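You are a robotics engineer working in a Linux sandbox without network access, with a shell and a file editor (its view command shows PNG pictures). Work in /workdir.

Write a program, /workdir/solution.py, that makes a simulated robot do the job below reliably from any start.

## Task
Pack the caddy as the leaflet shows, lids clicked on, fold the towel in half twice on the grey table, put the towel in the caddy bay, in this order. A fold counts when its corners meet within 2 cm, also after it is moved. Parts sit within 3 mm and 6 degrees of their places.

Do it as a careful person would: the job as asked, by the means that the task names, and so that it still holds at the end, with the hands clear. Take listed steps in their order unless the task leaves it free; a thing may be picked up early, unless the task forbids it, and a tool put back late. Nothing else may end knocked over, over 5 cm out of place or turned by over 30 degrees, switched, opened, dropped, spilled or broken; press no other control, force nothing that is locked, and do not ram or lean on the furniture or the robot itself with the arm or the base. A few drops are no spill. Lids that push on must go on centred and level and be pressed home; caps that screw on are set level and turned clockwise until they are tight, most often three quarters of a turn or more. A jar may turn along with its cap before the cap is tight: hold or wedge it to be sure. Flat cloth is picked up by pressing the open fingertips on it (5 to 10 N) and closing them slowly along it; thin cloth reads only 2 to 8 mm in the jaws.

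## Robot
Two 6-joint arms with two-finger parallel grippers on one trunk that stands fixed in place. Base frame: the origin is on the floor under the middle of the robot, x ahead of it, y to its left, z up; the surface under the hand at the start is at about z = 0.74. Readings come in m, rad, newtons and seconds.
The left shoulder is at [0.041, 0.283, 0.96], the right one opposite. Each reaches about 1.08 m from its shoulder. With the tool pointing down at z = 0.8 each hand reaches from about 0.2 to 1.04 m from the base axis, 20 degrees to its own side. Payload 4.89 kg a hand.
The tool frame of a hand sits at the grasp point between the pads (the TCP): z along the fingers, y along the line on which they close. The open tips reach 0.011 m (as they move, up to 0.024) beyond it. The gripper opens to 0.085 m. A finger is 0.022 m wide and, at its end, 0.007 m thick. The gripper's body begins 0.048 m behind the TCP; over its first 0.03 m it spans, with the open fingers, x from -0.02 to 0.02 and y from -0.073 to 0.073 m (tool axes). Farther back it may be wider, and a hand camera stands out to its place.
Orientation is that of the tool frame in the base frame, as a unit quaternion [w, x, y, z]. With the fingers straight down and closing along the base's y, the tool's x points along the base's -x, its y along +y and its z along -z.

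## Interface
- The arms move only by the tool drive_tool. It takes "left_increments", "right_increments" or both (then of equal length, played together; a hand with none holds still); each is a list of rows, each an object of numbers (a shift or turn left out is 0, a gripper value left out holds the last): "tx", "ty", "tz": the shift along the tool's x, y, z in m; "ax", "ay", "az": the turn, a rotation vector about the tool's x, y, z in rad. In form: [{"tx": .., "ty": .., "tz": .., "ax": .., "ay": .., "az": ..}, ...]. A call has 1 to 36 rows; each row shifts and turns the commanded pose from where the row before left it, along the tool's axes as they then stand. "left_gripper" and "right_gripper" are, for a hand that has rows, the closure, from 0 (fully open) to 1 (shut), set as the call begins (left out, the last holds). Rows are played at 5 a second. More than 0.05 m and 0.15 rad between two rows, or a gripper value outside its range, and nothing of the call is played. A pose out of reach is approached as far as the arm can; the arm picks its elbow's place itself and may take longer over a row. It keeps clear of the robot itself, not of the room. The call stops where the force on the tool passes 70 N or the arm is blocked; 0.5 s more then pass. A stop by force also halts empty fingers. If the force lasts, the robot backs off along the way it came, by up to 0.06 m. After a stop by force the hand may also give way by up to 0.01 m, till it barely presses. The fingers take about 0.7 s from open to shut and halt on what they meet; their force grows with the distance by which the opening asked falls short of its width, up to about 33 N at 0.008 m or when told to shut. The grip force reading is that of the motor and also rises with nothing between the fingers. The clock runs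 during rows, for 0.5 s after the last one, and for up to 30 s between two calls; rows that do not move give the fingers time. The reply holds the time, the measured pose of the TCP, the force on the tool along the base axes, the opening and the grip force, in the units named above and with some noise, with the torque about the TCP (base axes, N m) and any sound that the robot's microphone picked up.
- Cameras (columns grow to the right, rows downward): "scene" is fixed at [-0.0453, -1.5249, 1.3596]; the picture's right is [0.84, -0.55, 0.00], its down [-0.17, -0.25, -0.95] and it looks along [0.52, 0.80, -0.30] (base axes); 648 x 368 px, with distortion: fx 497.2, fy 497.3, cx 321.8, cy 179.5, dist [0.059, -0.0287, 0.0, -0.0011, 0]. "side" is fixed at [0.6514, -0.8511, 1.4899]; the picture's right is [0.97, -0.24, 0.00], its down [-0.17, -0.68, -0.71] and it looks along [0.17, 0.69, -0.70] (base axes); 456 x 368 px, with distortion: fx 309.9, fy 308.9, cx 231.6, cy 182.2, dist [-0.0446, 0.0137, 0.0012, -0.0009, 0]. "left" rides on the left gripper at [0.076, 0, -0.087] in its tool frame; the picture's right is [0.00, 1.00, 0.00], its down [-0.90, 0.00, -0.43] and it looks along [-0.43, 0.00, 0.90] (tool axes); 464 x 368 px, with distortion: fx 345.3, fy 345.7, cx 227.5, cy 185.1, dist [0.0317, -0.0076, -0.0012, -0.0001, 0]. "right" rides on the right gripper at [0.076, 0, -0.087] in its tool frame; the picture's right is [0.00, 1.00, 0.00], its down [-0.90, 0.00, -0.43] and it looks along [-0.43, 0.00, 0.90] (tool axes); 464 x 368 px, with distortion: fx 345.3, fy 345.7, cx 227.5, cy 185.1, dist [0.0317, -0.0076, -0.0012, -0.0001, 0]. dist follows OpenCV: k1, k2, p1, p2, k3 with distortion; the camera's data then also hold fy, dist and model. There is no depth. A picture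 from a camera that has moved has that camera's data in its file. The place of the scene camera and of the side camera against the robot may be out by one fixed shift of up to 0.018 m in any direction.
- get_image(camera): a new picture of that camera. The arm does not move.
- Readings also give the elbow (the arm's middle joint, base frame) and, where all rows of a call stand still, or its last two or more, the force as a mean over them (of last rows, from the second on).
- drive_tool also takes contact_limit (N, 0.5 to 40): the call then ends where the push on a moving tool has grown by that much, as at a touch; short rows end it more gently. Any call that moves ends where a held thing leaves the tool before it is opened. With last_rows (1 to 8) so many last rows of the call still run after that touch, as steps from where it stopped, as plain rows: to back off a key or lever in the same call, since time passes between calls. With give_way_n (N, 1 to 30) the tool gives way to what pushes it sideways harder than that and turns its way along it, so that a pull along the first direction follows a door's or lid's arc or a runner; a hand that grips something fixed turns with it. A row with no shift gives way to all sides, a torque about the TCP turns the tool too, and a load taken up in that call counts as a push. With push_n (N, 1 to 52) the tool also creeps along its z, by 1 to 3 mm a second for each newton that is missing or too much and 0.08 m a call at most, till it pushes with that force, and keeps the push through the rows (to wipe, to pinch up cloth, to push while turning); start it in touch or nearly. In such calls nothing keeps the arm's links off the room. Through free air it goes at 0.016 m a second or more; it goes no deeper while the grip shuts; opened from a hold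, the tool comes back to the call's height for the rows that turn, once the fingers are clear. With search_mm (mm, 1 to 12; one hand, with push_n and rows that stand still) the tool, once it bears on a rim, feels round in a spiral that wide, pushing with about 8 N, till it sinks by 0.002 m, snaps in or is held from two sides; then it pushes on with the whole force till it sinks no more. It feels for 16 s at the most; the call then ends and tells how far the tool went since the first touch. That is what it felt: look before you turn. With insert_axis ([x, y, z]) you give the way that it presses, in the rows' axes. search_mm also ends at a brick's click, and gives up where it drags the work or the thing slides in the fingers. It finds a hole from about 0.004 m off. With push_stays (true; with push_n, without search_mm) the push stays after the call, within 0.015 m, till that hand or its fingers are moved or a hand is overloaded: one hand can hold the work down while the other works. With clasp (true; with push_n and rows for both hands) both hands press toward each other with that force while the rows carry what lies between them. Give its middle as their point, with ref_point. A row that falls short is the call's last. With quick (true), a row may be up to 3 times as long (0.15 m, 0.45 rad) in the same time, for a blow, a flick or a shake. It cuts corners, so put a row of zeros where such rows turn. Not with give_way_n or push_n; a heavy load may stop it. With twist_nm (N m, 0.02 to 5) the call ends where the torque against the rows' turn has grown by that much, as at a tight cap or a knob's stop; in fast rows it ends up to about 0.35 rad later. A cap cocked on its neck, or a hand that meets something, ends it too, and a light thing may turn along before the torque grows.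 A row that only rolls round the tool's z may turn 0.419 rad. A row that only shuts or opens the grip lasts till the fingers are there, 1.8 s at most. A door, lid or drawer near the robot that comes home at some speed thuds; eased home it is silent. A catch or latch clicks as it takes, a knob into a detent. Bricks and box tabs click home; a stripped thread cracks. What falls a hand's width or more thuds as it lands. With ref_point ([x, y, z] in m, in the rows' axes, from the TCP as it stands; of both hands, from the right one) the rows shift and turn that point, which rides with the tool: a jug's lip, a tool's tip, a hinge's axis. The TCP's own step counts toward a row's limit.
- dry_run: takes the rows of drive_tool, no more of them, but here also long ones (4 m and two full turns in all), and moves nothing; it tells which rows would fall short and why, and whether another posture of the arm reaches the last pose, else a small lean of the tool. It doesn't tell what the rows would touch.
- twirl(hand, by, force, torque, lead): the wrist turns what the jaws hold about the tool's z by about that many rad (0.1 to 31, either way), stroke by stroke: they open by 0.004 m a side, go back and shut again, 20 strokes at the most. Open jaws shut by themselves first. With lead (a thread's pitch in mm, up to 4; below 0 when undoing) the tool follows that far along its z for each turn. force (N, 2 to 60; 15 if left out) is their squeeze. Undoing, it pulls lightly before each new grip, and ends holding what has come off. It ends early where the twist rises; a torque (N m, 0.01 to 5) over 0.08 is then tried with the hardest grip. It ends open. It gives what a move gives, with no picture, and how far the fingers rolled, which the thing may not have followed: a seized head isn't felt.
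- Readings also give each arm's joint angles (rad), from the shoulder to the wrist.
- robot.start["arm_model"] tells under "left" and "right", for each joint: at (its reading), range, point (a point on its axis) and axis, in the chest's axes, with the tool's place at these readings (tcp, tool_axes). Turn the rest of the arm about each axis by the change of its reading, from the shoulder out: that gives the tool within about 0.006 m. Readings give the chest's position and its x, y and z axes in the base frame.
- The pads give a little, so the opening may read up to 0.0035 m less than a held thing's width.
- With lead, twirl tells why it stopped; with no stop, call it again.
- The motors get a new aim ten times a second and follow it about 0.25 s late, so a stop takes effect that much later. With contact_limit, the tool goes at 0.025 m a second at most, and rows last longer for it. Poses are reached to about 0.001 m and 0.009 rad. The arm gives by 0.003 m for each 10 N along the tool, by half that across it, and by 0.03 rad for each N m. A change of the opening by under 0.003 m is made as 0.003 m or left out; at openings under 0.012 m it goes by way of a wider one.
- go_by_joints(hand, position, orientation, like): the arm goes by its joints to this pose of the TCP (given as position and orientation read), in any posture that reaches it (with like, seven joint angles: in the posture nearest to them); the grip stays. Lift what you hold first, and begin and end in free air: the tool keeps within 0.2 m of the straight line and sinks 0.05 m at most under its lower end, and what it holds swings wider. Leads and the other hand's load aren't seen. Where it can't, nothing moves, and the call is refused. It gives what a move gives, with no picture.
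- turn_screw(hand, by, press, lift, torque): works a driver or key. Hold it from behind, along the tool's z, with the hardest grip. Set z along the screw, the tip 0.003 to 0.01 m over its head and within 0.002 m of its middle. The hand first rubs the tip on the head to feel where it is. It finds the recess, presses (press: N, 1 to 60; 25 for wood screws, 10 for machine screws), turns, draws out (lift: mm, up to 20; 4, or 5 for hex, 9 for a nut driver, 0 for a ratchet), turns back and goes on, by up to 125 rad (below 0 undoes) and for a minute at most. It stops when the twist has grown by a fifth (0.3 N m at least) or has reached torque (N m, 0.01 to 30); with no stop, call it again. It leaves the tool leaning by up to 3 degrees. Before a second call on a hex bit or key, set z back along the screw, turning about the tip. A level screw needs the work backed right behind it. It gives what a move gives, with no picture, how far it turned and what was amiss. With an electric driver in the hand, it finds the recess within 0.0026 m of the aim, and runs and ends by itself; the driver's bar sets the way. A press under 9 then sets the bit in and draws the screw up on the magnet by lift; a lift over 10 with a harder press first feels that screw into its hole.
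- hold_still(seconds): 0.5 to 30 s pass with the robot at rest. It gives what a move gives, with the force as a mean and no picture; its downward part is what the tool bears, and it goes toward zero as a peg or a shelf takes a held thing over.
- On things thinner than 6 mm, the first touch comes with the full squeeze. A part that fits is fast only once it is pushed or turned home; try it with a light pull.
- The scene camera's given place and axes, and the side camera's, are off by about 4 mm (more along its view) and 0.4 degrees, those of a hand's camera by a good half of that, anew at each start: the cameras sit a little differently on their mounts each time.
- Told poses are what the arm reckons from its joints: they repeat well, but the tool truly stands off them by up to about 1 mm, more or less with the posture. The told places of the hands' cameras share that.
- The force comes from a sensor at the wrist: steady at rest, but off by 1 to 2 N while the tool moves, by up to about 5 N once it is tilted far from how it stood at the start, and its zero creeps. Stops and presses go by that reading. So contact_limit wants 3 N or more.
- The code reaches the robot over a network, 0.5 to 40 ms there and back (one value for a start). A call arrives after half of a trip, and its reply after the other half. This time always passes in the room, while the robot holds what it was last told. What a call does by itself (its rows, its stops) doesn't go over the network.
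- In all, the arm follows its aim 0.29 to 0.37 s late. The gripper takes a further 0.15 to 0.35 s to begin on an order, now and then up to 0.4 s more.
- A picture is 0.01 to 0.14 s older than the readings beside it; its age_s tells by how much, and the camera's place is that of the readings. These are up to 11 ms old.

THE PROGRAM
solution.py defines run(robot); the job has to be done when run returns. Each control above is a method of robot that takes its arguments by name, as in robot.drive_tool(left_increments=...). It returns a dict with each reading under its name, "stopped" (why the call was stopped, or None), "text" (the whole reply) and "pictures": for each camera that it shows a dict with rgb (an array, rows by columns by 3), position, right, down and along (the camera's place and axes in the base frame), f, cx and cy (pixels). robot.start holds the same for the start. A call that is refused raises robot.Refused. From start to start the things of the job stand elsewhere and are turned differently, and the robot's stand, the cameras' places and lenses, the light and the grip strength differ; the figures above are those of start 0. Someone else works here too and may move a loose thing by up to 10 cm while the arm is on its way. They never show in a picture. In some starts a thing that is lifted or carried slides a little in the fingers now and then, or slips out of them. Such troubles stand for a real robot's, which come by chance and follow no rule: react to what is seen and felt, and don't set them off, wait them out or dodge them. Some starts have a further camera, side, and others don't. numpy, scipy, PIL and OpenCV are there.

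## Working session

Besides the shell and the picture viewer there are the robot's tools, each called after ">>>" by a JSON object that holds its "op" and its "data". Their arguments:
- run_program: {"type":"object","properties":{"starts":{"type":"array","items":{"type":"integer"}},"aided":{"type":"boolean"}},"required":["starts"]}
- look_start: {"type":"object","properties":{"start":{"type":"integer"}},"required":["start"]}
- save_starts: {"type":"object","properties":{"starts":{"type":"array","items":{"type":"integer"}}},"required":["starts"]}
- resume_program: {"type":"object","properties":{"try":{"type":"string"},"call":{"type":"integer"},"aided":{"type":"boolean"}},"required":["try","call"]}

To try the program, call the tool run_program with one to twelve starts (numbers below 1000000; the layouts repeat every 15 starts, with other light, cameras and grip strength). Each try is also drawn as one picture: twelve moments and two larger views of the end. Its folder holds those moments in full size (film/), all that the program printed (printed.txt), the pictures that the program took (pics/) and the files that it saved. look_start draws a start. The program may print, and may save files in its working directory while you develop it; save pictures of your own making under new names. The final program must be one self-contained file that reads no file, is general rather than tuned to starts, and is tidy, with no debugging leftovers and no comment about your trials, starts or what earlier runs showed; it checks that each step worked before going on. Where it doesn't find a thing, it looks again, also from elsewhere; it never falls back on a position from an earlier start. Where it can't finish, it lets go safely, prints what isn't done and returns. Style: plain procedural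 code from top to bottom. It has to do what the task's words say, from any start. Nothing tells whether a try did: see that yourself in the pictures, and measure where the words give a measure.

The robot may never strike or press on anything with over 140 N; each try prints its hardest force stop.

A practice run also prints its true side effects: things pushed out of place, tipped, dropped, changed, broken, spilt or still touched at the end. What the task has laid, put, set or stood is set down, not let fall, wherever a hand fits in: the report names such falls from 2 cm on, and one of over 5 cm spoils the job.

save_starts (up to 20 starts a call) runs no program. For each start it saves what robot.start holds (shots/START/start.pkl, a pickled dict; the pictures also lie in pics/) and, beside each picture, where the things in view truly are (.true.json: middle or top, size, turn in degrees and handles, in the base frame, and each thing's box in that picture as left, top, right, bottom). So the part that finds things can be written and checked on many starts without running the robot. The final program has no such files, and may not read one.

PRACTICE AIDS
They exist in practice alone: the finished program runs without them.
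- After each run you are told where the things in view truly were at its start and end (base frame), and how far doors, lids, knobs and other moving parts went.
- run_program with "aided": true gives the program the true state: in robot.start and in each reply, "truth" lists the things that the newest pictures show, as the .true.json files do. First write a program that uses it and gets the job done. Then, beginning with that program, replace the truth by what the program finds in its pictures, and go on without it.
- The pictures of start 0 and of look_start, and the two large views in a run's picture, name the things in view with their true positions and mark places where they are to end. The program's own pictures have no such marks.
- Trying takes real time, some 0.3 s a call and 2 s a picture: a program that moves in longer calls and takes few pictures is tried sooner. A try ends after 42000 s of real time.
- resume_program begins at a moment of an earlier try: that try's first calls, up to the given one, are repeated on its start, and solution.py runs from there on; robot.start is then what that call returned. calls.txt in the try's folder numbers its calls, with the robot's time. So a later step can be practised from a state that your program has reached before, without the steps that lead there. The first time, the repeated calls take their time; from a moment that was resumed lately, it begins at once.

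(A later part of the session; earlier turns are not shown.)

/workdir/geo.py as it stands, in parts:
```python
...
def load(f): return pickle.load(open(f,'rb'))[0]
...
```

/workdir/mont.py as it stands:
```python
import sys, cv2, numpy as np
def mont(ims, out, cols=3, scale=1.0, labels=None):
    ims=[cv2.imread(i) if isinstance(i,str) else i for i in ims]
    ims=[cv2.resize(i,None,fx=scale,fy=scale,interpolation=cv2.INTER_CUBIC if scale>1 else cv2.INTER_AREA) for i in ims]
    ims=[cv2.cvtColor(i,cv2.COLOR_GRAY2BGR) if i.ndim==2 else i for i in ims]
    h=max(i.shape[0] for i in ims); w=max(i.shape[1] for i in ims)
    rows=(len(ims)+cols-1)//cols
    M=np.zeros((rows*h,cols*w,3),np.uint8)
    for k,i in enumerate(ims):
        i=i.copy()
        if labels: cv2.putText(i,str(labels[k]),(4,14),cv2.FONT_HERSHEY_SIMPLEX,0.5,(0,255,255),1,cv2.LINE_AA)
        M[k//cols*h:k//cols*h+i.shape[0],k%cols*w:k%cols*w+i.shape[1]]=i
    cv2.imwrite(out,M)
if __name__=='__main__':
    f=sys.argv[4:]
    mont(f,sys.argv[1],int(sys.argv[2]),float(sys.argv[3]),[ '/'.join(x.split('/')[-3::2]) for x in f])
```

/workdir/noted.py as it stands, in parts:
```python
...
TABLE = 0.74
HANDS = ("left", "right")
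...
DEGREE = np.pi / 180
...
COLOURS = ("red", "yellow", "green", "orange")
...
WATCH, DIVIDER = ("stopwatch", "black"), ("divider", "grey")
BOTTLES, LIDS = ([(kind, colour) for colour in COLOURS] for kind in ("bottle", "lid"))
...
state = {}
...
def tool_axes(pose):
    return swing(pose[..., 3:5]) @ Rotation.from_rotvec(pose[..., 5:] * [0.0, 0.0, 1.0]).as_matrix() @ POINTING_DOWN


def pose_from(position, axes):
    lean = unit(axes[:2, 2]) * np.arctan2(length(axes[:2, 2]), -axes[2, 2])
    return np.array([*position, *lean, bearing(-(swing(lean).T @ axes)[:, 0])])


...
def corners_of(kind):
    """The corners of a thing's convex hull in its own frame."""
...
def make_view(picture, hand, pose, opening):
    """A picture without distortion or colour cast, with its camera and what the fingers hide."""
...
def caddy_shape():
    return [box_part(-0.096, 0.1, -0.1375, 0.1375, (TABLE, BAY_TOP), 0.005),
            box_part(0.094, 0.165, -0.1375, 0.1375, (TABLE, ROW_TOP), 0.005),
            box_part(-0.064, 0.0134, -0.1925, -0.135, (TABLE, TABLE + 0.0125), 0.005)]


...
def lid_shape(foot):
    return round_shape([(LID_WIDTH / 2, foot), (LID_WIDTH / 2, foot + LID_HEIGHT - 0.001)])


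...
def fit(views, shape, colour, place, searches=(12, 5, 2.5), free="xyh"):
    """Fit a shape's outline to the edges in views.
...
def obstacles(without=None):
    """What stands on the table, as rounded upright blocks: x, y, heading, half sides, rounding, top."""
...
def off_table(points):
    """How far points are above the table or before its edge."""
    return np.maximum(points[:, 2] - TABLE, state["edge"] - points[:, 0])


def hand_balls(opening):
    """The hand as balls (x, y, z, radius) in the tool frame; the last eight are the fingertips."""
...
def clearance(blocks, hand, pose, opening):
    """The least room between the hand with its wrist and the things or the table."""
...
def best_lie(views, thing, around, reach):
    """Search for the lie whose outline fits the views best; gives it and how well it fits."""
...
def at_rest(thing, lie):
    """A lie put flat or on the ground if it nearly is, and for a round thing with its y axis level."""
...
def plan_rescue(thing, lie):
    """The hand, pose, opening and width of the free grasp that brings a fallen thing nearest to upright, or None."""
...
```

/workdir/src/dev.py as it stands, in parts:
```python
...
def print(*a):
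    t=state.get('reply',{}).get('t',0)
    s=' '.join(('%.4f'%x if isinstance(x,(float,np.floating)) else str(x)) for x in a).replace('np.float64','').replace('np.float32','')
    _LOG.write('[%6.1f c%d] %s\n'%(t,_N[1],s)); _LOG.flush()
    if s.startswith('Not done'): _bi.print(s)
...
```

View /workdir/v/m164.png

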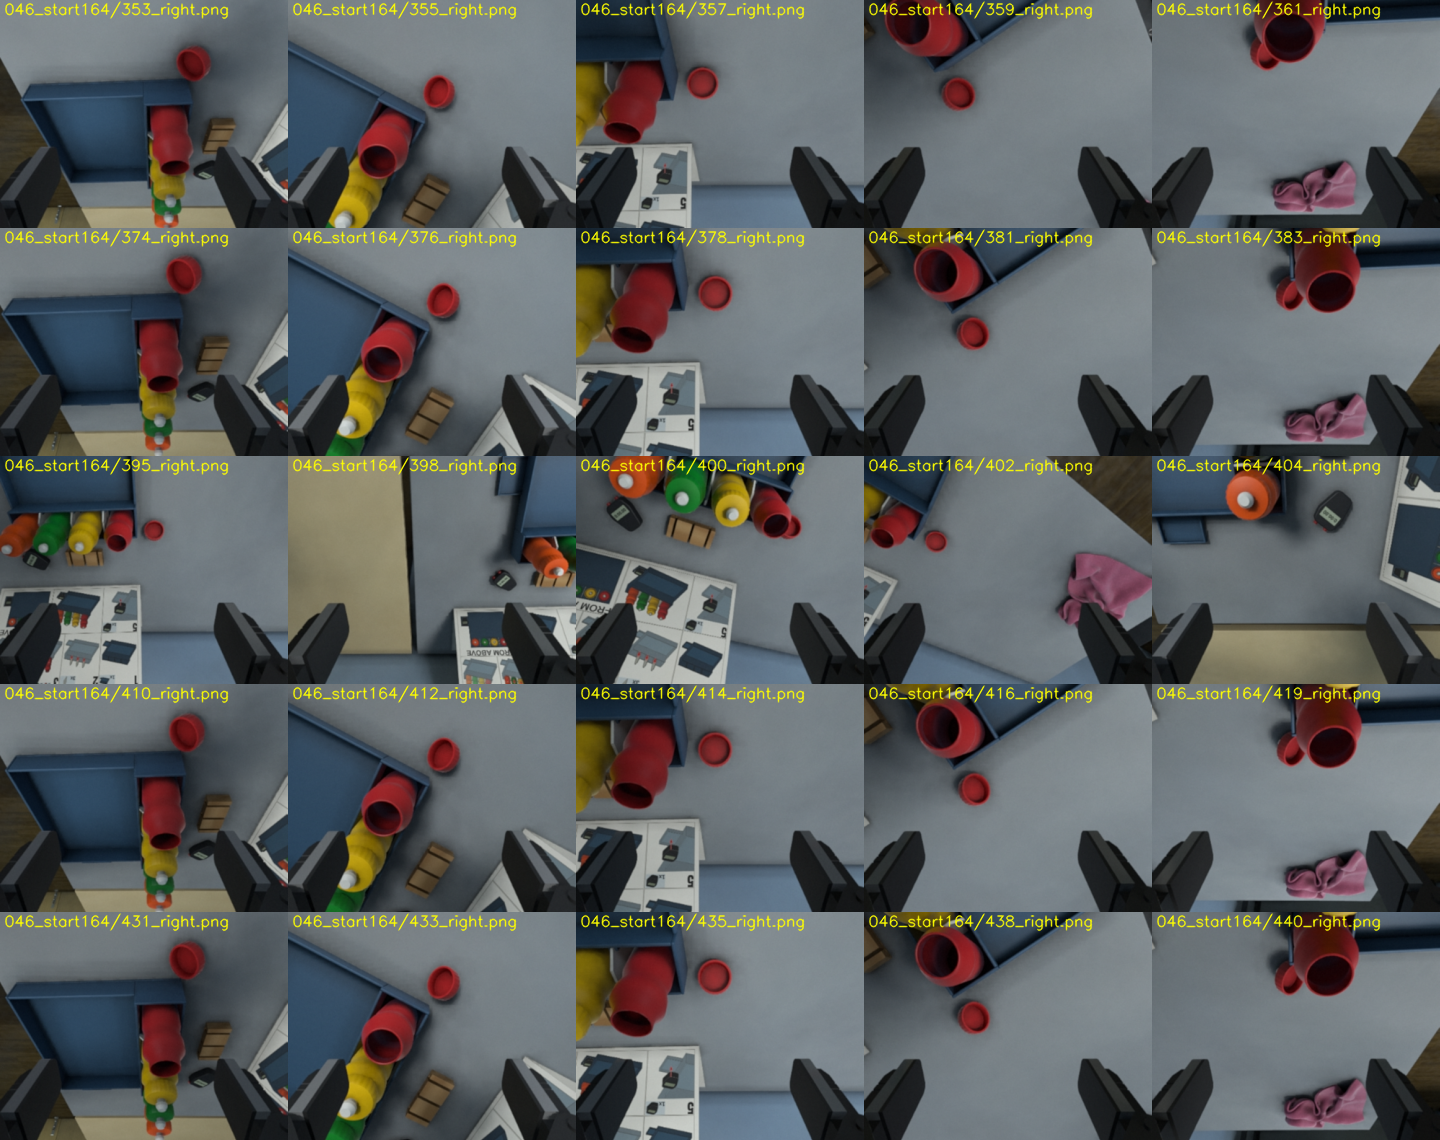

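```bash
cd /workdir && cat > t_164.py <<'E'
import json,sys,time,pickle
import numpy as np
exec(open('/workdir/noted.py').read()); np.set_printoptions(precision=4,suppress=True,linewidth=200)
note=print
P='runs/046_start164/pics/'
def view(n):
    j=json.load(open(P+'%03d_right.json'%n)); j['rgb']=cv2.imread(P+'%03d_right.png'%n)[:,:,::-1].copy()
    A=np.array([j['right'],j['down'],j['along']]); C=np.array([[0,1,0],[-.9027,0,-.4303],[-.4303,0,.9027]])
    R=A.T@C; U,_,V=np.linalg.svd(R); R=U@V
    pose=pose_from(np.array(j['position'])-R@(0.076,0,-0.087),R)
    return make_view(j,'right',pose,0.085)
state.update(heard="", white={}, mount={hand: np.zeros(6) for hand in HANDS},racked=[], failed=[], filled=[-.068,0,.068], fallen={}, loose={}, stowed=set(BOTTLES+LIDS[1:]), mouth={}, towel=[], held=None,pinching=set(),edge=.595,order=list(COLOURS))
state['caddy']=np.array([.723,-.309,2*DEGREE])
state['rack']=np.array([.965,-.31,0])
state['leaflet']=np.array([1.05,-.385,0]); state['loose'][WATCH]=np.array([.973,-.443,0])
T=LIDS[0]; out=[]
for ns in ((353,355,357,359,361),(374,376,378,381,383),(410,412,414,416,419),(431,433,435,438,440)):
    views=[view(n) for n in ns]
    lie,score=best_lie(views,T,np.array([.89,-.13,.76]),.12); print('score',score,'mid',lie[:3,3],'axis',lie[:3,2])
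    lie=at_rest(T,lie); print('  rest',lie[:3,3],lie[:3,2])
    plan=plan_rescue(T,lie); hand,pose,op,w=plan; state['failed'].append(pose)
    b=hand_balls(op)[-8:]; p=pose[:3]+b[:,:3]@tool_axes(pose).T
    print('  ',hand,pose[:3],np.degrees(pose[3:]),op,w,'tips',(p-(0,0,TABLE))[::2].round(4).tolist(),'clear',clearance(obstacles(T),hand,pose,op))
    out.append((views,lie))
pickle.dump((state,out),open('/tmp/l164.pkl','wb'))
print(corners_of('lid')[[0,1,-2,-1]],lid_shape(0))
E
python3 t_164.py; grep -n "def corners_of" -A22 src/*.py | cut -d- -f3-; cat runs/046_start164/printed.txt | tail; python3 - <<'E'
import cv2,sys
sys.path.insert(0,'/workdir')
from mont import mont
P='/workdir/runs/046_start164/pics/%03d_right.png'
c={353:(312,102),355:(243,148),357:(203,133),359:(153,152),374:(296,75),376:(250,116),378:(224,104),381:(176,168)}
mont([cv2.imread(P%n)[max(y-50,0):y+50,x-50:x+50] for n,(x,y) in c.items()],'/workdir/v/z164.png',4,3.0,list(c))
E
```

```text
score 0.739536193420048 mid [ 0.883  -0.1268  0.7522] axis [ 0.1828 -0.1105 -0.9769]
  rest [ 0.883  -0.1268  0.748 ] [-0.  0. -1.]
   right [ 0.8751 -0.1125  0.756 ] [ 33.8638 -61.2637 118.9318] 0.061 0.047 tips [[0.9102, -0.1059, 0.0045], [0.9126, -0.11, 0.0177], [0.8507, -0.1388, 0.0045], [0.853, -0.1429, 0.0177]] clear 0.004815697093401607
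score 0.7445826174125322 mid [ 0.8829 -0.1255  0.7548] axis [ 0.1518 -0.0699 -0.9859]
  rest [ 0.8829 -0.1255  0.7518] [ 0.1518 -0.0699 -0.9859]
   left [ 0.8837 -0.1138  0.7654] [  -3.0578  -42.447  -108.2092] 0.061 0.047 tips [[0.8485, -0.1199, 0.0137], [0.8526, -0.1102, 0.0045], [0.9134, -0.1368, 0.0249], [0.9175, -0.1271, 0.0157]] clear 0.013551500390883955
score 0.730973159510948 mid [ 0.8833 -0.1256  0.755 ] axis [ 0.1331 -0.0551 -0.9896]
  rest [ 0.8833 -0.1256  0.7513] [ 0.1331 -0.0551 -0.9896]
   left [ 0.8801 -0.1138  0.7641] [ 11.6078 -43.0864 -85.1535] 0.061 0.047 tips [[0.8494, -0.1332, 0.0144], [0.8492, -0.1231, 0.0047], [0.9162, -0.1241, 0.0229], [0.9161, -0.114, 0.0132]] clear 0.007034660874500689
score 0.7237783485006146 mid [ 0.8832 -0.1256  0.7538] axis [ 0.1462 -0.0299 -0.9888]
  rest [ 0.8832 -0.1256  0.748 ] [ 0. -0. -1.]
   right [ 0.8782 -0.1156  0.7613] [ 17.8311 -35.8057 -63.5269] 0.061 0.047 tips [[0.8543, -0.1439, 0.0147], [0.8495, -0.1343, 0.0057], [0.9152, -0.1136, 0.0147], [0.9104, -0.104, 0.0057]] clear 0.013405753454468285
[[ 0.0235  0.     -0.008 ]
 [ 0.0217  0.009  -0.008 ]
 [ 0.0166 -0.0166  0.008 ]
 [ 0.0217 -0.009   0.008 ]] [[array([[ 0.0235,  0.    ,  0.    ],
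       [ 0.0234,  0.0025,  0.    ],
       [ 0.023 ,  0.0049,  0.    ],
       [ 0.0223,  0.0073,  0.    ],
       [ 0.0215,  0.0096,  0.    ],
       [ 0.0204,  0.0117,  0.    ],
       [ 0.019 ,  0.0138,  0.    ],
       [ 0.0175,  0.0157,  0.    ],
       [ 0.0157,  0.0175,  0.    ],
       [ 0.0138,  0.019 ,  0.    ],
       [ 0.0118,  0.0204,  0.    ],
       [ 0.0096,  0.0215,  0.    ],
       [ 0.0073,  0.0223,  0.    ],
       [ 0.0049,  0.023 ,  0.    ],
       [ 0.0025,  0.0234,  0.    ],
       [ 0.    ,  0.0235,  0.    ],
       [-0.0025,  0.0234,  0.    ],
       [-0.0049,  0.023 ,  0.    ],
       [-0.0073,  0.0223,  0.    ],
       [-0.0096,  0.0215,  0.    ],
       [-0.0117,  0.0204,  0.    ],
       [-0.0138,  0.019 ,  0.    ],
       [-0.0157,  0.0175,  0.    ],
       [-0.0175,  0.0157,  0.    ],
       [-0.019 ,  0.0138,  0.    ],
       [-0.0204,  0.0117,  0.    ],
       [-0.0215,  0.0096,  0.    ],
       [-0.0223,  0.0073,  0.    ],
       [-0.023 ,  0.0049,  0.    ],
       [-0.0234,  0.0025,  0.    ],
       [-0.0235,  0.    ,  0.    ],
       [-0.0234, -0.0025,  0.    ],
       [-0.023 , -0.0049,  0.    ],
       [-0.0223, -0.0073,  0.    ],
       [-0.0215, -0.0096,  0.    ],
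       [-0.0204, -0.0117,  0.    ],
       [-0.019 , -0.0138,  0.    ],
       [-0.0175, -0.0157,  0.    ],
       [-0.0157, -0.0175,  0.    ],
       [-0.0138, -0.019 ,  0.    ],
       [-0.0118, -0.0204,  0.    ],
       [-0.0096, -0.0215,  0.    ],
       [-0.0073, -0.0223,  0.    ],
       [-0.0049, -0.023 ,  0.    ],
       [-0.0025, -0.0234,  0.    ],
       [-0.    , -0.0235,  0.    ],
       [ 0.0025, -0.0234,  0.    ],
       [ 0.0049, -0.023 ,  0.    ],
       [ 0.0073, -0.0223,  0.    ],
       [ 0.0096, -0.0215,  0.    ],
       [ 0.0118, -0.0204,  0.    ],
       [ 0.0138, -0.019 ,  0.    ],
       [ 0.0157, -0.0175,  0.    ],
       [ 0.0175, -0.0157,  0.    ],
       [ 0.019 , -0.0138,  0.    ],
       [ 0.0204, -0.0117,  0.    ],
       [ 0.0215, -0.0096,  0.    ],
       [ 0.0223, -0.0073,  0.    ],
       [ 0.023 , -0.0049,  0.    ],
       [ 0.0234, -0.0025,  0.    ]]), array([[ 0.0235,  0.    ,  0.016 ],
       [ 0.0234,  0.0025,  0.016 ],
       [ 0.023 ,  0.0049,  0.016 ],
       [ 0.0223,  0.0073,  0.016 ],
       [ 0.0215,  0.0096,  0.016 ],
       [ 0.0204,  0.0117,  0.016 ],
       [ 0.019 ,  0.0138,  0.016 ],
       [ 0.0175,  0.0157,  0.016 ],
       [ 0.0157,  0.0175,  0.016 ],
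       [ 0.0138,  0.019 ,  0.016 ],
       [ 0.0118,  0.0204,  0.016 ],
       [ 0.0096,  0.0215,  0.016 ],
       [ 0.0073,  0.0223,  0.016 ],
       [ 0.0049,  0.023 ,  0.016 ],
       [ 0.0025,  0.0234,  0.016 ],
       [ 0.    ,  0.0235,  0.016 ],
       [-0.0025,  0.0234,  0.016 ],
       [-0.0049,  0.023 ,  0.016 ],
       [-0.0073,  0.0223,  0.016 ],
       [-0.0096,  0.0215,  0.016 ],
       [-0.0117,  0.0204,  0.016 ],
       [-0.0138,  0.019 ,  0.016 ],
       [-0.0157,  0.0175,  0.016 ],
       [-0.0175,  0.0157,  0.016 ],
       [-0.019 ,  0.0138,  0.016 ],
       [-0.0204,  0.0117,  0.016 ],
       [-0.0215,  0.0096,  0.016 ],
       [-0.0223,  0.0073,  0.016 ],
       [-0.023 ,  0.0049,  0.016 ],
       [-0.0234,  0.0025,  0.016 ],
       [-0.0235,  0.    ,  0.016 ],
       [-0.0234, -0.0025,  0.016 ],
       [-0.023 , -0.0049,  0.016 ],
       [-0.0223, -0.0073,  0.016 ],
       [-0.0215, -0.0096,  0.016 ],
       [-0.0204, -0.0117,  0.016 ],
       [-0.019 , -0.0138,  0.016 ],
       [-0.0175, -0.0157,  0.016 ],
       [-0.0157, -0.0175,  0.016 ],
       [-0.0138, -0.019 ,  0.016 ],
       [-0.0118, -0.0204,  0.016 ],
       [-0.0096, -0.0215,  0.016 ],
       [-0.0073, -0.0223,  0.016 ],
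       [-0.0049, -0.023 ,  0.016 ],
       [-0.0025, -0.0234,  0.016 ],
       [-0.    , -0.0235,  0.016 ],
       [ 0.0025, -0.0234,  0.016 ],
       [ 0.0049, -0.023 ,  0.016 ],
       [ 0.0073, -0.0223,  0.016 ],
       [ 0.0096, -0.0215,  0.016 ],
       [ 0.0118, -0.0204,  0.016 ],
       [ 0.0138, -0.019 ,  0.016 ],
       [ 0.0157, -0.0175,  0.016 ],
       [ 0.0175, -0.0157,  0.016 ],
       [ 0.019 , -0.0138,  0.016 ],
       [ 0.0204, -0.0117,  0.016 ],
       [ 0.0215, -0.0096,  0.016 ],
       [ 0.0223, -0.0073,  0.016 ],
       [ 0.023 , -0.0049,  0.016 ],
       [ 0.0234, -0.0025,  0.016 ]])]]
src/a_head.py:143:def corners_of(kind):
    """The corners of a thing's convex hull in its own frame."""
    if kind == "divider":
        half = [(0.0315, -0.038), (0.0315, 0.018), (0.0157, 0.038)]
        return np.array([(side * x, y, z) for x, z in half for side in (-1, 1) for y in (-0.0015, 0.0015)])
    if kind == "stopwatch":
        half = [(0.0315, 0.013), (0.027, 0.02), (0.008, 0.024), (-0.027, 0.017), (-0.0315, 0.011)]
        return np.array([(x, side * y, z) for x, y in half for side in (-1, 1) for z in (-0.009, 0.009)])
    profile = {"bottle": [(0.028, -0.068), (0.028, 0.042), (NECK / 2, 0.07)],
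               "lid": [(LID_WIDTH / 2, -0.008), (LID_WIDTH / 2, 0.008)]}[kind]
    return np.array([(*(radius * heading(k * np.pi / 8)), z) for radius, z in profile for k in range(16)])


def shifted(pose, shift):
    return pose + np.array([*shift, 0.0, 0.0, 0.0])


def raised(pose, by):
    return shifted(pose, (0.0, 0.0, by))


def at_height(pose, z):
    return raised(pose, z - pose[2])
Trying again: the grey divider slipped out of the fingers
Trying again: the red lid slipped out of the fingers
Trying again: the fingers met something at the red lid
Trying again: the fingers met something at the red lid
Trying again: the fingers met something at the red lid
Trying again: missed the red lid
Stopped: gave up after several tries
Not done: clicking the lids on; putting in the stopwatch; folding the towel and laying it in the bay
```

View /workdir/v/z164.png

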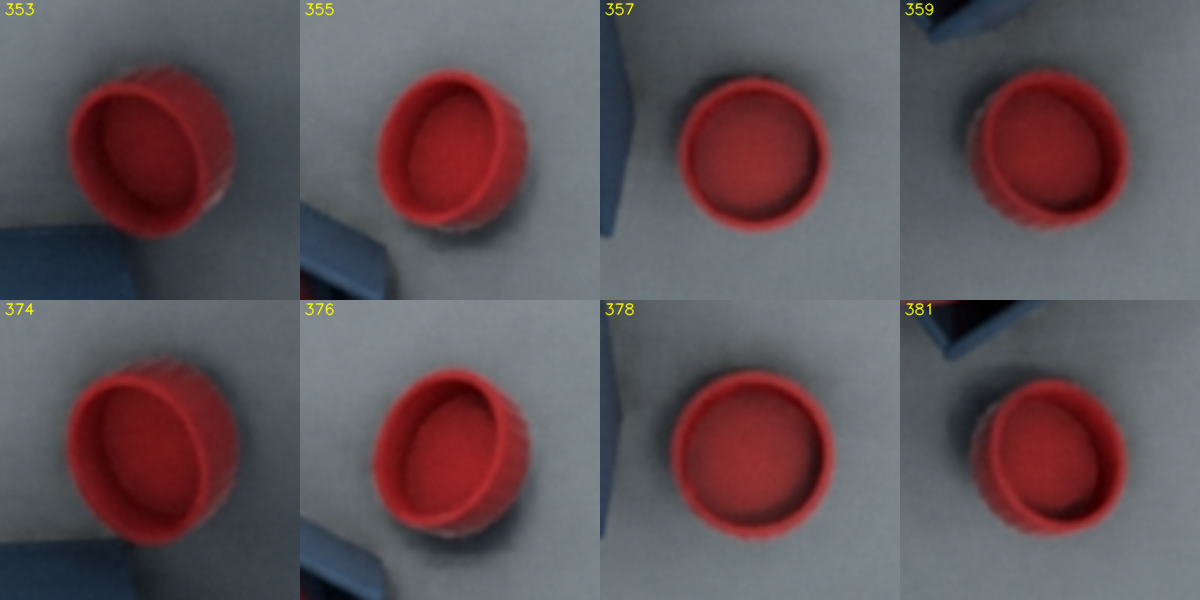

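```bash
cd /workdir; grep -n "def lid_shape" -A8 src/*.py | cut -d- -f3-; grep -n "corners_of" src/[a-e]*.py | cut -c1-170; grep -al "lie ('lid'" runs/*/log.txt runs/*/*/log.txt 2>/dev/null | while read f; do echo $f; grep -a "lie ('lid'" $f | cut -c1-170; done | head -90
```

```text
src/c_vision.py:132:def lid_shape(foot):
    return round_shape([(LID_WIDTH / 2, foot), (LID_WIDTH / 2, foot + LID_HEIGHT - 0.001)])


def display_shape(foot):
    return [box_part(DISPLAY_X - 0.0083, DISPLAY_X + 0.0083, -0.0174, 0.0174, [foot + WATCH_HEIGHT], 0.001)]


def divider_shape(foot):
src/a_head.py:143:def corners_of(kind):
src/d2_rescue.py:5:    hull, ridges = ConvexHull(corners_of(kind)), []
src/d2_rescue.py:31:    divider = corners_of("divider") * (1.04, 1.8, 1.03) + (0.0, 0.0, CADDY_FLOOR + DIVIDER_HEIGHT / 2)
src/d2_rescue.py:65:    tops += corners_of(thing[0]).max() + 0.005
src/d2_rescue.py:106:        free = (lies[:, 2, :3] @ corners_of(thing[0]).T).min(1) + lies[:, 2, 3] > TABLE - 0.002 - blur
src/d2_rescue.py:130:    lie, corners = lie.copy(), corners_of(thing[0])
src/d2_rescue.py:197:    half = np.abs(corners_of(thing[0])).max(0)
src/d2_rescue.py:253:    blocks, corners = obstacles(thing), lying_points(lie, corners_of(thing[0]))
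src/d2_rescue.py:311:    corners, normal = lying_points(lie, corners_of("divider")), lie[:3, 1]
src/d_pack.py:378:    corners = lying_points(grip, corners_of(thing[0]))
src/d_pack.py:434:    balls, corners = hand_balls(opening), lying_points(grip, corners_of(thing[0]))
runs/019_start72/log.txt
[ 522.1 c292] lie ('lid', 'red') 0.9400 [ 0.8869 -0.179   0.7489] axes [ 0.0004 -0.0598  0.9982] [ 0.6192 -0.7839 -0.0472]
runs/019_start75/log.txt
[ 756.7 c364] lie ('lid', 'red') 0.9300 [ 0.7865 -0.2012  0.7621] axes [-0.0196 -0.6772 -0.7356] [ 0.217 -0.721  0.658]
[ 798.3 c383] lie ('lid', 'red') 0.9800 [ 0.7351 -0.3545  0.7526] axes [-0.0765 -0.0087  0.997 ] [0.9017 0.4262 0.0729]
runs/019_start78/log.txt
[ 386.9 c226] lie ('lid', 'red') 0.9400 [ 0.8443 -0.2503  0.7485] axes [-0.0194  0.0325  0.9993] [ 0.1713  0.9848 -0.0287]
runs/019_start79/log.txt
[ 539.6 c289] lie ('lid', 'yellow') 0.9000 [ 0.7536 -0.3487  0.755 ] axes [ 0.0543 -0.3586  0.9319] [-0.9983 -0.0392  0.0431]
runs/019_start82/log.txt
[ 314.0 c179] lie ('lid', 'green') 0.9200 [0.7999 0.0169 0.7479] axes [-0.0919  0.0419  0.9949] [-0.987  -0.1363 -0.0854]
[ 336.0 c189] lie ('lid', 'green') 0.9500 [0.7999 0.0169 0.7481] axes [ 0.0161 -0.0484  0.9987] [-0.5366 -0.8432 -0.0323]
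[ 461.3 c257] lie ('lid', 'red') 0.3000 [ 0.8745 -0.331   0.8643] axes [-0.3786  0.8656 -0.3279] [-0.8709 -0.453  -0.1904]
[ 500.9 c275] lie ('lid', 'red') 0.9300 [ 0.7462 -0.0528  0.7619] axes [ 0.2618 -0.621  -0.7388] [ 0.1436 -0.7319  0.6661]
[ 548.9 c297] lie ('lid', 'red') 0.9800 [ 0.7341 -0.3449  0.7523] axes [0.052  0.0332 0.9981] [-0.9303 -0.3618  0.0605]
runs/022_start104/log.txt
[ 515.0 c317] lie ('lid', 'red') 0.9600 [ 0.9086 -0.0133  0.7484] axes [-0.0656 -0.138   0.9883] [ 0.2488 -0.9614 -0.1177]
runs/024_start113/log.txt
[ 403.8 c227] lie ('lid', 'yellow') 0.8800 [ 0.8245 -0.1802  0.7486] axes [-0.0265 -0.0023  0.9996] [-0.0187 -0.9998 -0.0028]
[ 424.1 c237] lie ('lid', 'yellow') 0.9000 [ 0.8244 -0.1801  0.7488] axes [-0.0496 -0.0252  0.9985] [ 0.345  -0.9386 -0.0065]
```

```bash
cd /workdir && grep -n "def calibrate" -A36 src/*.py | cut -d- -f3-; ls runs/046_start164/pics/*.png | head -14 | xargs -n1 basename | tr '\n' ' '; head -22 runs/046_start164/calls.txt | tr '\n' ';'; sed -n 1,31p src/c_vision.py; grep -n "def past_bottles" -B16 -A10 src/c_vision.py | cut -d- -f2-
```

```text
src/d_pack.py:160:def calibrate():
    """See the caddy from three sides and from close by, and learn from it how the right camera sits."""
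    views = []
    for pose in (above_caddy(np.pi / 2), above_caddy(), above_caddy(-np.pi / 2),
                 pose_at((*placed(state["caddy"], (0.1, 0.0)), 0.97), -np.pi / 2),
                 pose_at((*placed(state["caddy"], (0.1, 0.0)), 0.97), state["caddy"][2])):
        move("right", pose, rest=2)
        views.append(look("right"))
    place, _, share = fit(views, caddy_shape(), "blue", state["caddy"], (12, 6, 3, 2), "xyhm")
    if share < 0.6:
        state["mount"]["right"] = np.zeros(6)
        raise Trouble("the views of the caddy don't agree")
    state["caddy"] = place
    state["edge"] = np.mean([find_table_edge(view) for view in (views[0], views[2])])


def track_caddy(view):
    """Make sure, as far as a view shows it, that the caddy stands where it was; a good view measures it anew."""
    view = caddy_only(view)
    view["clear"] = view["clear"] * (cv2.GaussianBlur(view["grey"], (0, 0), 3) > 30)
    shown = len(outline(view, caddy_shape(), state["caddy"])[0])
    place, _, share = fit([view], caddy_shape(), "blue", state["caddy"], (8, 4, 2.5))
    note("track", place - state["caddy"], shown, share)
    if shown > 30 and share < 0.25:
        raise Trouble("the caddy isn't where it was seen")
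    if shown > 45 and share > 0.75:
        state["caddy"] = place


def refind_caddy():
    state["caddy"] = search_for("caddy", find_caddy, [above_caddy()])


def locate(things):
    """Look over the table until the things are seen, noting all that lies about; gives those that were."""
    views, seen = [look("left")], set()
    towel = find_towel(views[0], 0.025)

src/dev.py:44:def calibrate():
    _cal(); print('calibrated',state['caddy'],state['mount']['right']*1000,'edge',state['edge'])
_run=run
def run(robot):
    t=_time.time()
    try: _run(_R(robot))
    except Exception:
        import traceback; print(traceback.format_exc()); raise
    finally: print('wall',_time.time()-t)
def peek(tag,own=()):
    if 'truth' not in state['robot'].start: return
    idle=[h for h in HANDS if tips_of(h)[0]<0.6 and tips_of(h)[2]>0.95 and h not in state['pinching']]
    t=[]
    for cam in list(own)+idle[:1]+['scene']:
        _N[1]+=1; r=state['robot'].r.get_image(camera=cam)
        cv2.imwrite('%03d_%s_%s.png'%(_N[1],cam,tag.replace(' ','')),r['pictures'][cam]['rgb'][:,:,::-1] if cam=='scene' else r['pictures'][cam]['rgb'][::-1,::-1,::-1])
        t=[x for x in r['truth'] if x['name']=='towel']
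        if t and (cam not in own or idle==[] and cam=='x' or cam==own[-1] and tag!='clasped'): break
    if t:
        c=np.array(t[0]['own_corners']); d=np.round(1000*length(c[:,None]-c)[np.triu_indices(4,1)]).astype(int)
        print('PEEK',tag,np.round(1000*(c-[0,0,TABLE])).astype(int).tolist(),'d',d.tolist(),'open',t[0]['lies_open'],'top',round(1000*(t[0]['top_z']-TABLE)),'tips',[np.round(1000*(tips_of(h)-[0,0,TABLE])).astype(int).tolist() for h in HANDS if h in state['pinching']])
    else: print('PEEK',tag,'not seen')

_drv=drive
CAP=[1500]
def drive(*a,**k):
    if state['reply'].get('t',0)>CAP[0]: print('CAP reached'); raise SystemExit
    return _drv(*a,**k)
_dt=fold_and_stow
def fold_and_stow():
    print('PACKED'); CAP[0]=state['reply']['t']+900
    try: _dt()
    except SystemExit: pass
000_left.png 000_right.png 000_scene.png 000_side.png 003_right.png 006_right.png 008_right.png 011_right.png 013_right.png 016_right.png 018_right.png 020_right.png 023_right.png 025_right.png 1 2.1 s drive_tool;2 3.6 s drive_tool;3 3.6 s get_image;4 7.3 s drive_tool;5 7.3 s get_image;6 10.8 s drive_tool;7 10.9 s get_image;8 14.4 s drive_tool;9 14.4 s get_image;10 16.3 s drive_tool;11 16.4 s get_image;12 19.9 s drive_tool;13 19.9 s get_image;14 21.9 s drive_tool;15 22.0 s get_image;16 23.7 s drive_tool;17 23.8 s get_image;18 25.1 s drive_tool;19 25.1 s get_image;20 29.4 s drive_tool;21 29.4 s get_image;22 33.6 s drive_tool;# ---------------------------------------------------------------- seeing

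def make_view(picture, hand, pose, opening):
    """A picture without distortion or colour cast, with its camera and what the fingers hide."""
    lens = np.array([[picture["f"], 0, picture["cx"]], [0, picture.get("fy", picture["f"]), picture["cy"]],
                     [0, 0, 1.0]])
    size = picture["rgb"].shape[1::-1]
    maps = cv2.initUndistortRectifyMap(lens, np.array(picture.get("dist", np.zeros(5)), float), None, lens,
                                       size, cv2.CV_32FC1)
    rgb = cv2.remap(picture["rgb"].astype(np.float32), *maps, cv2.INTER_CUBIC, borderMode=cv2.BORDER_REPLICATE)
    view = {"hand": hand, "lens": lens, "size": size, "position": np.array(picture["position"], float),
            "axes": np.array([picture["right"], picture["down"], picture["along"]], float)}
    view["clear"] = np.zeros(size[::-1], np.uint8)
    view["clear"][3:-3, 3:-3] = 1
    for side in (-1, 1):
        finger = [(x * half, side * (opening / 2 + y), tip_reach(opening) + z) for x in (-1, 1)
                  for half, y, z in ((0.013, -0.002, 0.001), (0.013, 0.009, 0.001), (0.014, 0.021, -0.025),
                                     (0.018, 0.062 - opening / 3, -0.06), (0.013, -0.003, -0.06))]
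        corners = project(view, pose[:3] + np.array(finger) @ tool_axes(pose).T)
        cv2.fillConvexPoly(view["clear"], cv2.convexHull(corners.astype(np.int32)), 0)
    if hand not in state["white"]:
        pixels = cv2.blur(rgb, (5, 5))[view["clear"] > 0]
        top = pixels.max(1)
        grey = np.median(pixels[(pixels.min(1) > 0.78 * top) & (top > 50) & (top < 235)], axis=0)
        state["white"][hand] = (grey / grey.mean()).astype(np.float32)
    view["rgb"] = np.maximum(rgb, 0) / state["white"][hand]
    view["grey"] = view["rgb"].mean(2)
    view["hsv"] = cv2.cvtColor(cv2.GaussianBlur(view["rgb"], (0, 0), 0.8), cv2.COLOR_RGB2HSV)
    return view




def caddy_only(view):
    """The view without the bottles and lids that may stand before the caddy's outline."""
    covered = cv2.dilate(sum(painted(view, colour) for colour in COLOURS), np.ones((13, 13), np.uint8))
    return {**view, "clear": view["clear"] * (covered == 0)}


def past(view, solids):
    """The view without what solids, each given by its corners, hide in it."""
    clear = view["clear"].copy()
    for corners in solids:
        cv2.fillConvexPoly(clear, cv2.convexHull(np.clip(project(view, corners), -9999, 9999).astype(np.int32)), 0)
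    return {**view, "clear": clear}


270:def past_bottles(view):
    """The view without what the bottles, where they are known, hide in it."""
    solids = []
    for thing in BOTTLES:
        place = compartment(thing[1]) if thing in state["stowed"] else state["loose"].get(thing)
        if place is not None:
            top = LID_SEAT + LID_HEIGHT if ("lid", thing[1]) in state["stowed"] else CADDY_FLOOR + BOTTLE_HEIGHT
            solids.append(placed(place, np.concatenate(round_shape([(0.032, TABLE), (0.032, top)])[0])))
    return past(view, solids)
```

```bash
cd /workdir && cat > t_164b.py <<'E'
import json,sys,time,pickle
import numpy as np
src=open('/workdir/t_164.py').read().split("T=LIDS[0]")[0]
exec(src)
view(3)
views=[view(n) for n in (6,8,11,13,16)]
c0=state['caddy'].copy()
place,_,share=fit(views,caddy_shape(),"blue",c0,(12,6,3,2),"xyhm"); print(place,share,state['mount']['right']*1000); state['caddy']=place
T=LIDS[0]; sets=[[view(n) for n in ns] for ns in ((353,355,357,359,361),(374,376,378,381,383),(410,412,414,416,419),(431,433,435,438,440))]
pickle.dump((state,sets),open('/tmp/l164.pkl','wb'))
for views in sets:
    t=time.time()
    lie,score=best_lie(views,T,np.array([.89,-.13,.76]),.12); print('score',score,'mid',lie[:3,3],'axis',lie[:3,2],time.time()-t)
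    lie=at_rest(T,lie); print('  rest',lie[:3,3],lie[:3,2])
    plan=plan_rescue(T,lie); hand,pose,op,w=plan; state['failed'].append(pose)
    b=hand_balls(op)[-8:]; p=pose[:3]+b[:,:3]@tool_axes(pose).T
    print('  ',hand,pose[:3],np.degrees(pose[3:]),op,w,'tips',(p-(0,0,TABLE))[::2].round(4).tolist(),'clear',clearance(obstacles(T),hand,pose,op))
E
python3 t_164b.py
```

```text
[ 0.722  -0.3095  0.0372] 0.943078913324709 [ 2.2251  1.6068  2.8955  2.3315 -1.5611  1.3414]
score 0.8934613027410243 mid [ 0.8817 -0.1244  0.7632] axis [ 0.6993 -0.0015 -0.7149] 4.027189493179321
  rest [ 0.8817 -0.1244  0.7622] [ 0.6993 -0.0015 -0.7149]
   left [ 0.8834 -0.1102  0.7737] [  -6.6154  -54.6382 -144.5449] 0.061 0.047 tips [[0.8555, -0.107, 0.0087], [0.8665, -0.1029, 0.0009], [0.8976, -0.1411, 0.0499], [0.9085, -0.1369, 0.0421]] clear 0.003917754105676198
score 0.899318702472828 mid [ 0.8819 -0.1248  0.7631] axis [ 0.6871  0.0498 -0.7249] 3.9451165199279785
  rest [ 0.8819 -0.1248  0.762 ] [ 0.6871  0.0498 -0.7249]
   left [ 0.8812 -0.1187  0.7728] [   3.1759  -29.3477 -147.8142] 0.061 0.047 tips [[0.8583, -0.1043, 0.0066], [0.8703, -0.0977, 0.0036], [0.8937, -0.154, 0.0368], [0.9056, -0.1473, 0.0337]] clear 0.012183261418925551
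score 0.9051860202611097 mid [ 0.882  -0.1246  0.7625] axis [ 0.6594  0.037  -0.7509] 4.045913457870483
  rest [ 0.882  -0.1246  0.7615] [ 0.6594  0.037  -0.7509]
   left [ 0.8789 -0.1132  0.7743] [  10.9412  -41.2127 -132.7332] 0.061 0.047 tips [[0.8534, -0.1111, 0.0068], [0.8634, -0.1028, 0.0017], [0.8995, -0.1426, 0.0457], [0.9095, -0.1342, 0.0406]] clear 0.008120647254018743
score 0.8893746012835443 mid [ 0.8821 -0.1247  0.7618] axis [ 0.6901  0.0881 -0.7183] 3.5948822498321533
  rest [ 0.8821 -0.1247  0.7621] [ 0.6901  0.0881 -0.7183]
   left [ 0.8843 -0.1094  0.7724] [ -8.6458 -61.5359  39.0415] 0.061 0.047 tips [[0.9107, -0.1346, 0.0416], [0.9006, -0.138, 0.0507], [0.8644, -0.1062, 0.0007], [0.8543, -0.1096, 0.0097]] clear 0.0013519294882878962
```

```bash
cd /workdir && cat > t_seize.py <<'E'
import re,glob,numpy as np
exec(open('/workdir/noted.py').read()); np.set_printoptions(precision=3,suppress=True,linewidth=200)
state.update(edge=.595)
rows=[]
for f in sorted(glob.glob('runs/*/log.txt')):
    L=open(f,errors='ignore').read().split('\n')
    for i,l in enumerate(L):
        m=re.search(r"seize \('(\w+)', array\(\[([^\]]*)\]\), \(?([\d.]+)\)?, \(?([\d.]+)\)?\)",l)
        if m:
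            pose=np.array([float(x) for x in m.group(2).split(',')]); op,w=float(m.group(3)),float(m.group(4))
            z=[1000*off_table(pose[:3]+hand_balls(o)[-8:,:3]@tool_axes(pose).T).min() for o in (w,op)]
            nxt=' '.join(L[i+1:i+4]); res='MET' if 'met something at' in nxt else 'MISS' if 'missed the' in nxt else 'ok'
            th=[re.search(r"lie \('(\w+)'",x) for x in L[max(0,i-3):i]]; th=[t.group(1) for t in th if t]
            rows.append((z[1],z[0],f[5:-8],th[-1] if th else '?',m.group(1),w,round(abs(tool_axes(pose)[2,1]),2),res))
for r in sorted(rows)[:45]: print('open %.1f closed %.1f'%r[:2],*r[2:])
print(len(rows),[r[-1] for r in sorted(rows)[45:]].count('ok'),len(rows)-45)
E
python3 t_seize.py
```

```text
open 3.6 closed 3.5 024_start119 stopwatch right 0.064 0.23 MET
open 4.7 closed 3.1 019_start78 stopwatch right 0.064 0.0 MET
open 4.7 closed 6.5 019_start76 bottle left 0.056 0.64 ok
open 6.4 closed 8.5 019_start81 bottle right 0.052 0.64 ok
open 8.4 closed 4.0 019_start79 divider right 0.063 0.0 ok
open 8.4 closed 4.0 024_start118 divider right 0.063 0.0 ok
open 8.5 closed 8.5 024_start118 divider right 0.003 1.0 ok
open 8.9 closed 8.0 019_start75 lid right 0.047 0.23 ok
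open 9.4 closed 6.0 019_start78 stopwatch right 0.064 0.0 ok
open 9.7 closed 9.7 019_start79 divider right 0.003 1.0 ok
open 9.7 closed 9.7 044_start149 divider right 0.003 1.0 ok
open 9.8 closed 9.8 019_start81 divider right 0.003 1.0 ok
open 9.8 closed 9.8 019_start79 divider right 0.003 1.0 ok
open 9.8 closed 9.8 044_start146 divider right 0.003 1.0 ok
open 9.9 closed 9.9 019_start81 divider right 0.003 1.0 ok
open 9.9 closed 9.9 019_start81 divider right 0.003 1.0 ok
open 10.0 closed 10.0 019_start81 divider right 0.003 1.0 ok
open 10.1 closed 10.1 019_start83 divider right 0.003 1.0 ok
open 10.1 closed 10.1 019_start81 divider right 0.003 1.0 ok
open 10.3 closed 10.3 019_start83 divider right 0.003 1.0 ok
open 10.5 closed 10.5 019_start83 divider right 0.003 1.0 ok
open 10.7 closed 10.7 019_start83 divider right 0.003 1.0 ok
open 10.7 closed 10.7 019_start83 divider right 0.003 1.0 ok
open 10.8 closed 10.8 019_start83 divider right 0.003 1.0 ok
open 10.9 closed 10.9 019_start74 divider right 0.003 1.0 ok
open 10.9 closed 10.9 019_start83 divider right 0.003 1.0 ok
open 11.0 closed 11.0 019_start83 divider right 0.003 1.0 ok
open 12.4 closed 11.3 019_start78 stopwatch right 0.049 0.05 MET
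open 12.4 closed 8.0 019_start74 divider right 0.063 0.0 ok
open 12.4 closed 8.0 019_start81 divider right 0.063 0.0 ok
open 12.4 closed 8.0 019_start83 divider right 0.063 0.0 ok
open 12.4 closed 8.0 044_start146 divider right 0.063 0.0 ok
open 12.4 closed 10.0 019_start78 stopwatch right 0.049 0.0 ok
open 16.6 closed 14.0 019_start82 lid right 0.047 0.0 ok
open 21.5 closed 20.9 019_start76 bottle right 0.052 0.34 ok
open 27.5 closed 24.9 022_start96 bottle right 0.052 0.0 ok
open 27.9 closed 24.2 019_start73 bottle right 0.056 0.0 ok
open 29.6 closed 26.2 044_start149 divider right 0.076 0.04 ok
open 31.2 closed 30.3 019_start78 stopwatch right 0.02 0.01 ok
open 37.0 closed 33.6 044_start146 divider right 0.076 0.01 ok
open 37.5 closed 37.6 019_start74 divider right 0.003 0.0 ok
open 69.6 closed 69.6 024_start118 divider right 0.003 0.0 ok
open 71.0 closed 67.4 019_start73 bottle right 0.056 0.0 ok
open 73.5 closed 73.5 019_start83 divider right 0.003 0.01 ok
open 73.9 closed 74.0 019_start81 divider right 0.003 0.02 ok
54 7 9
```

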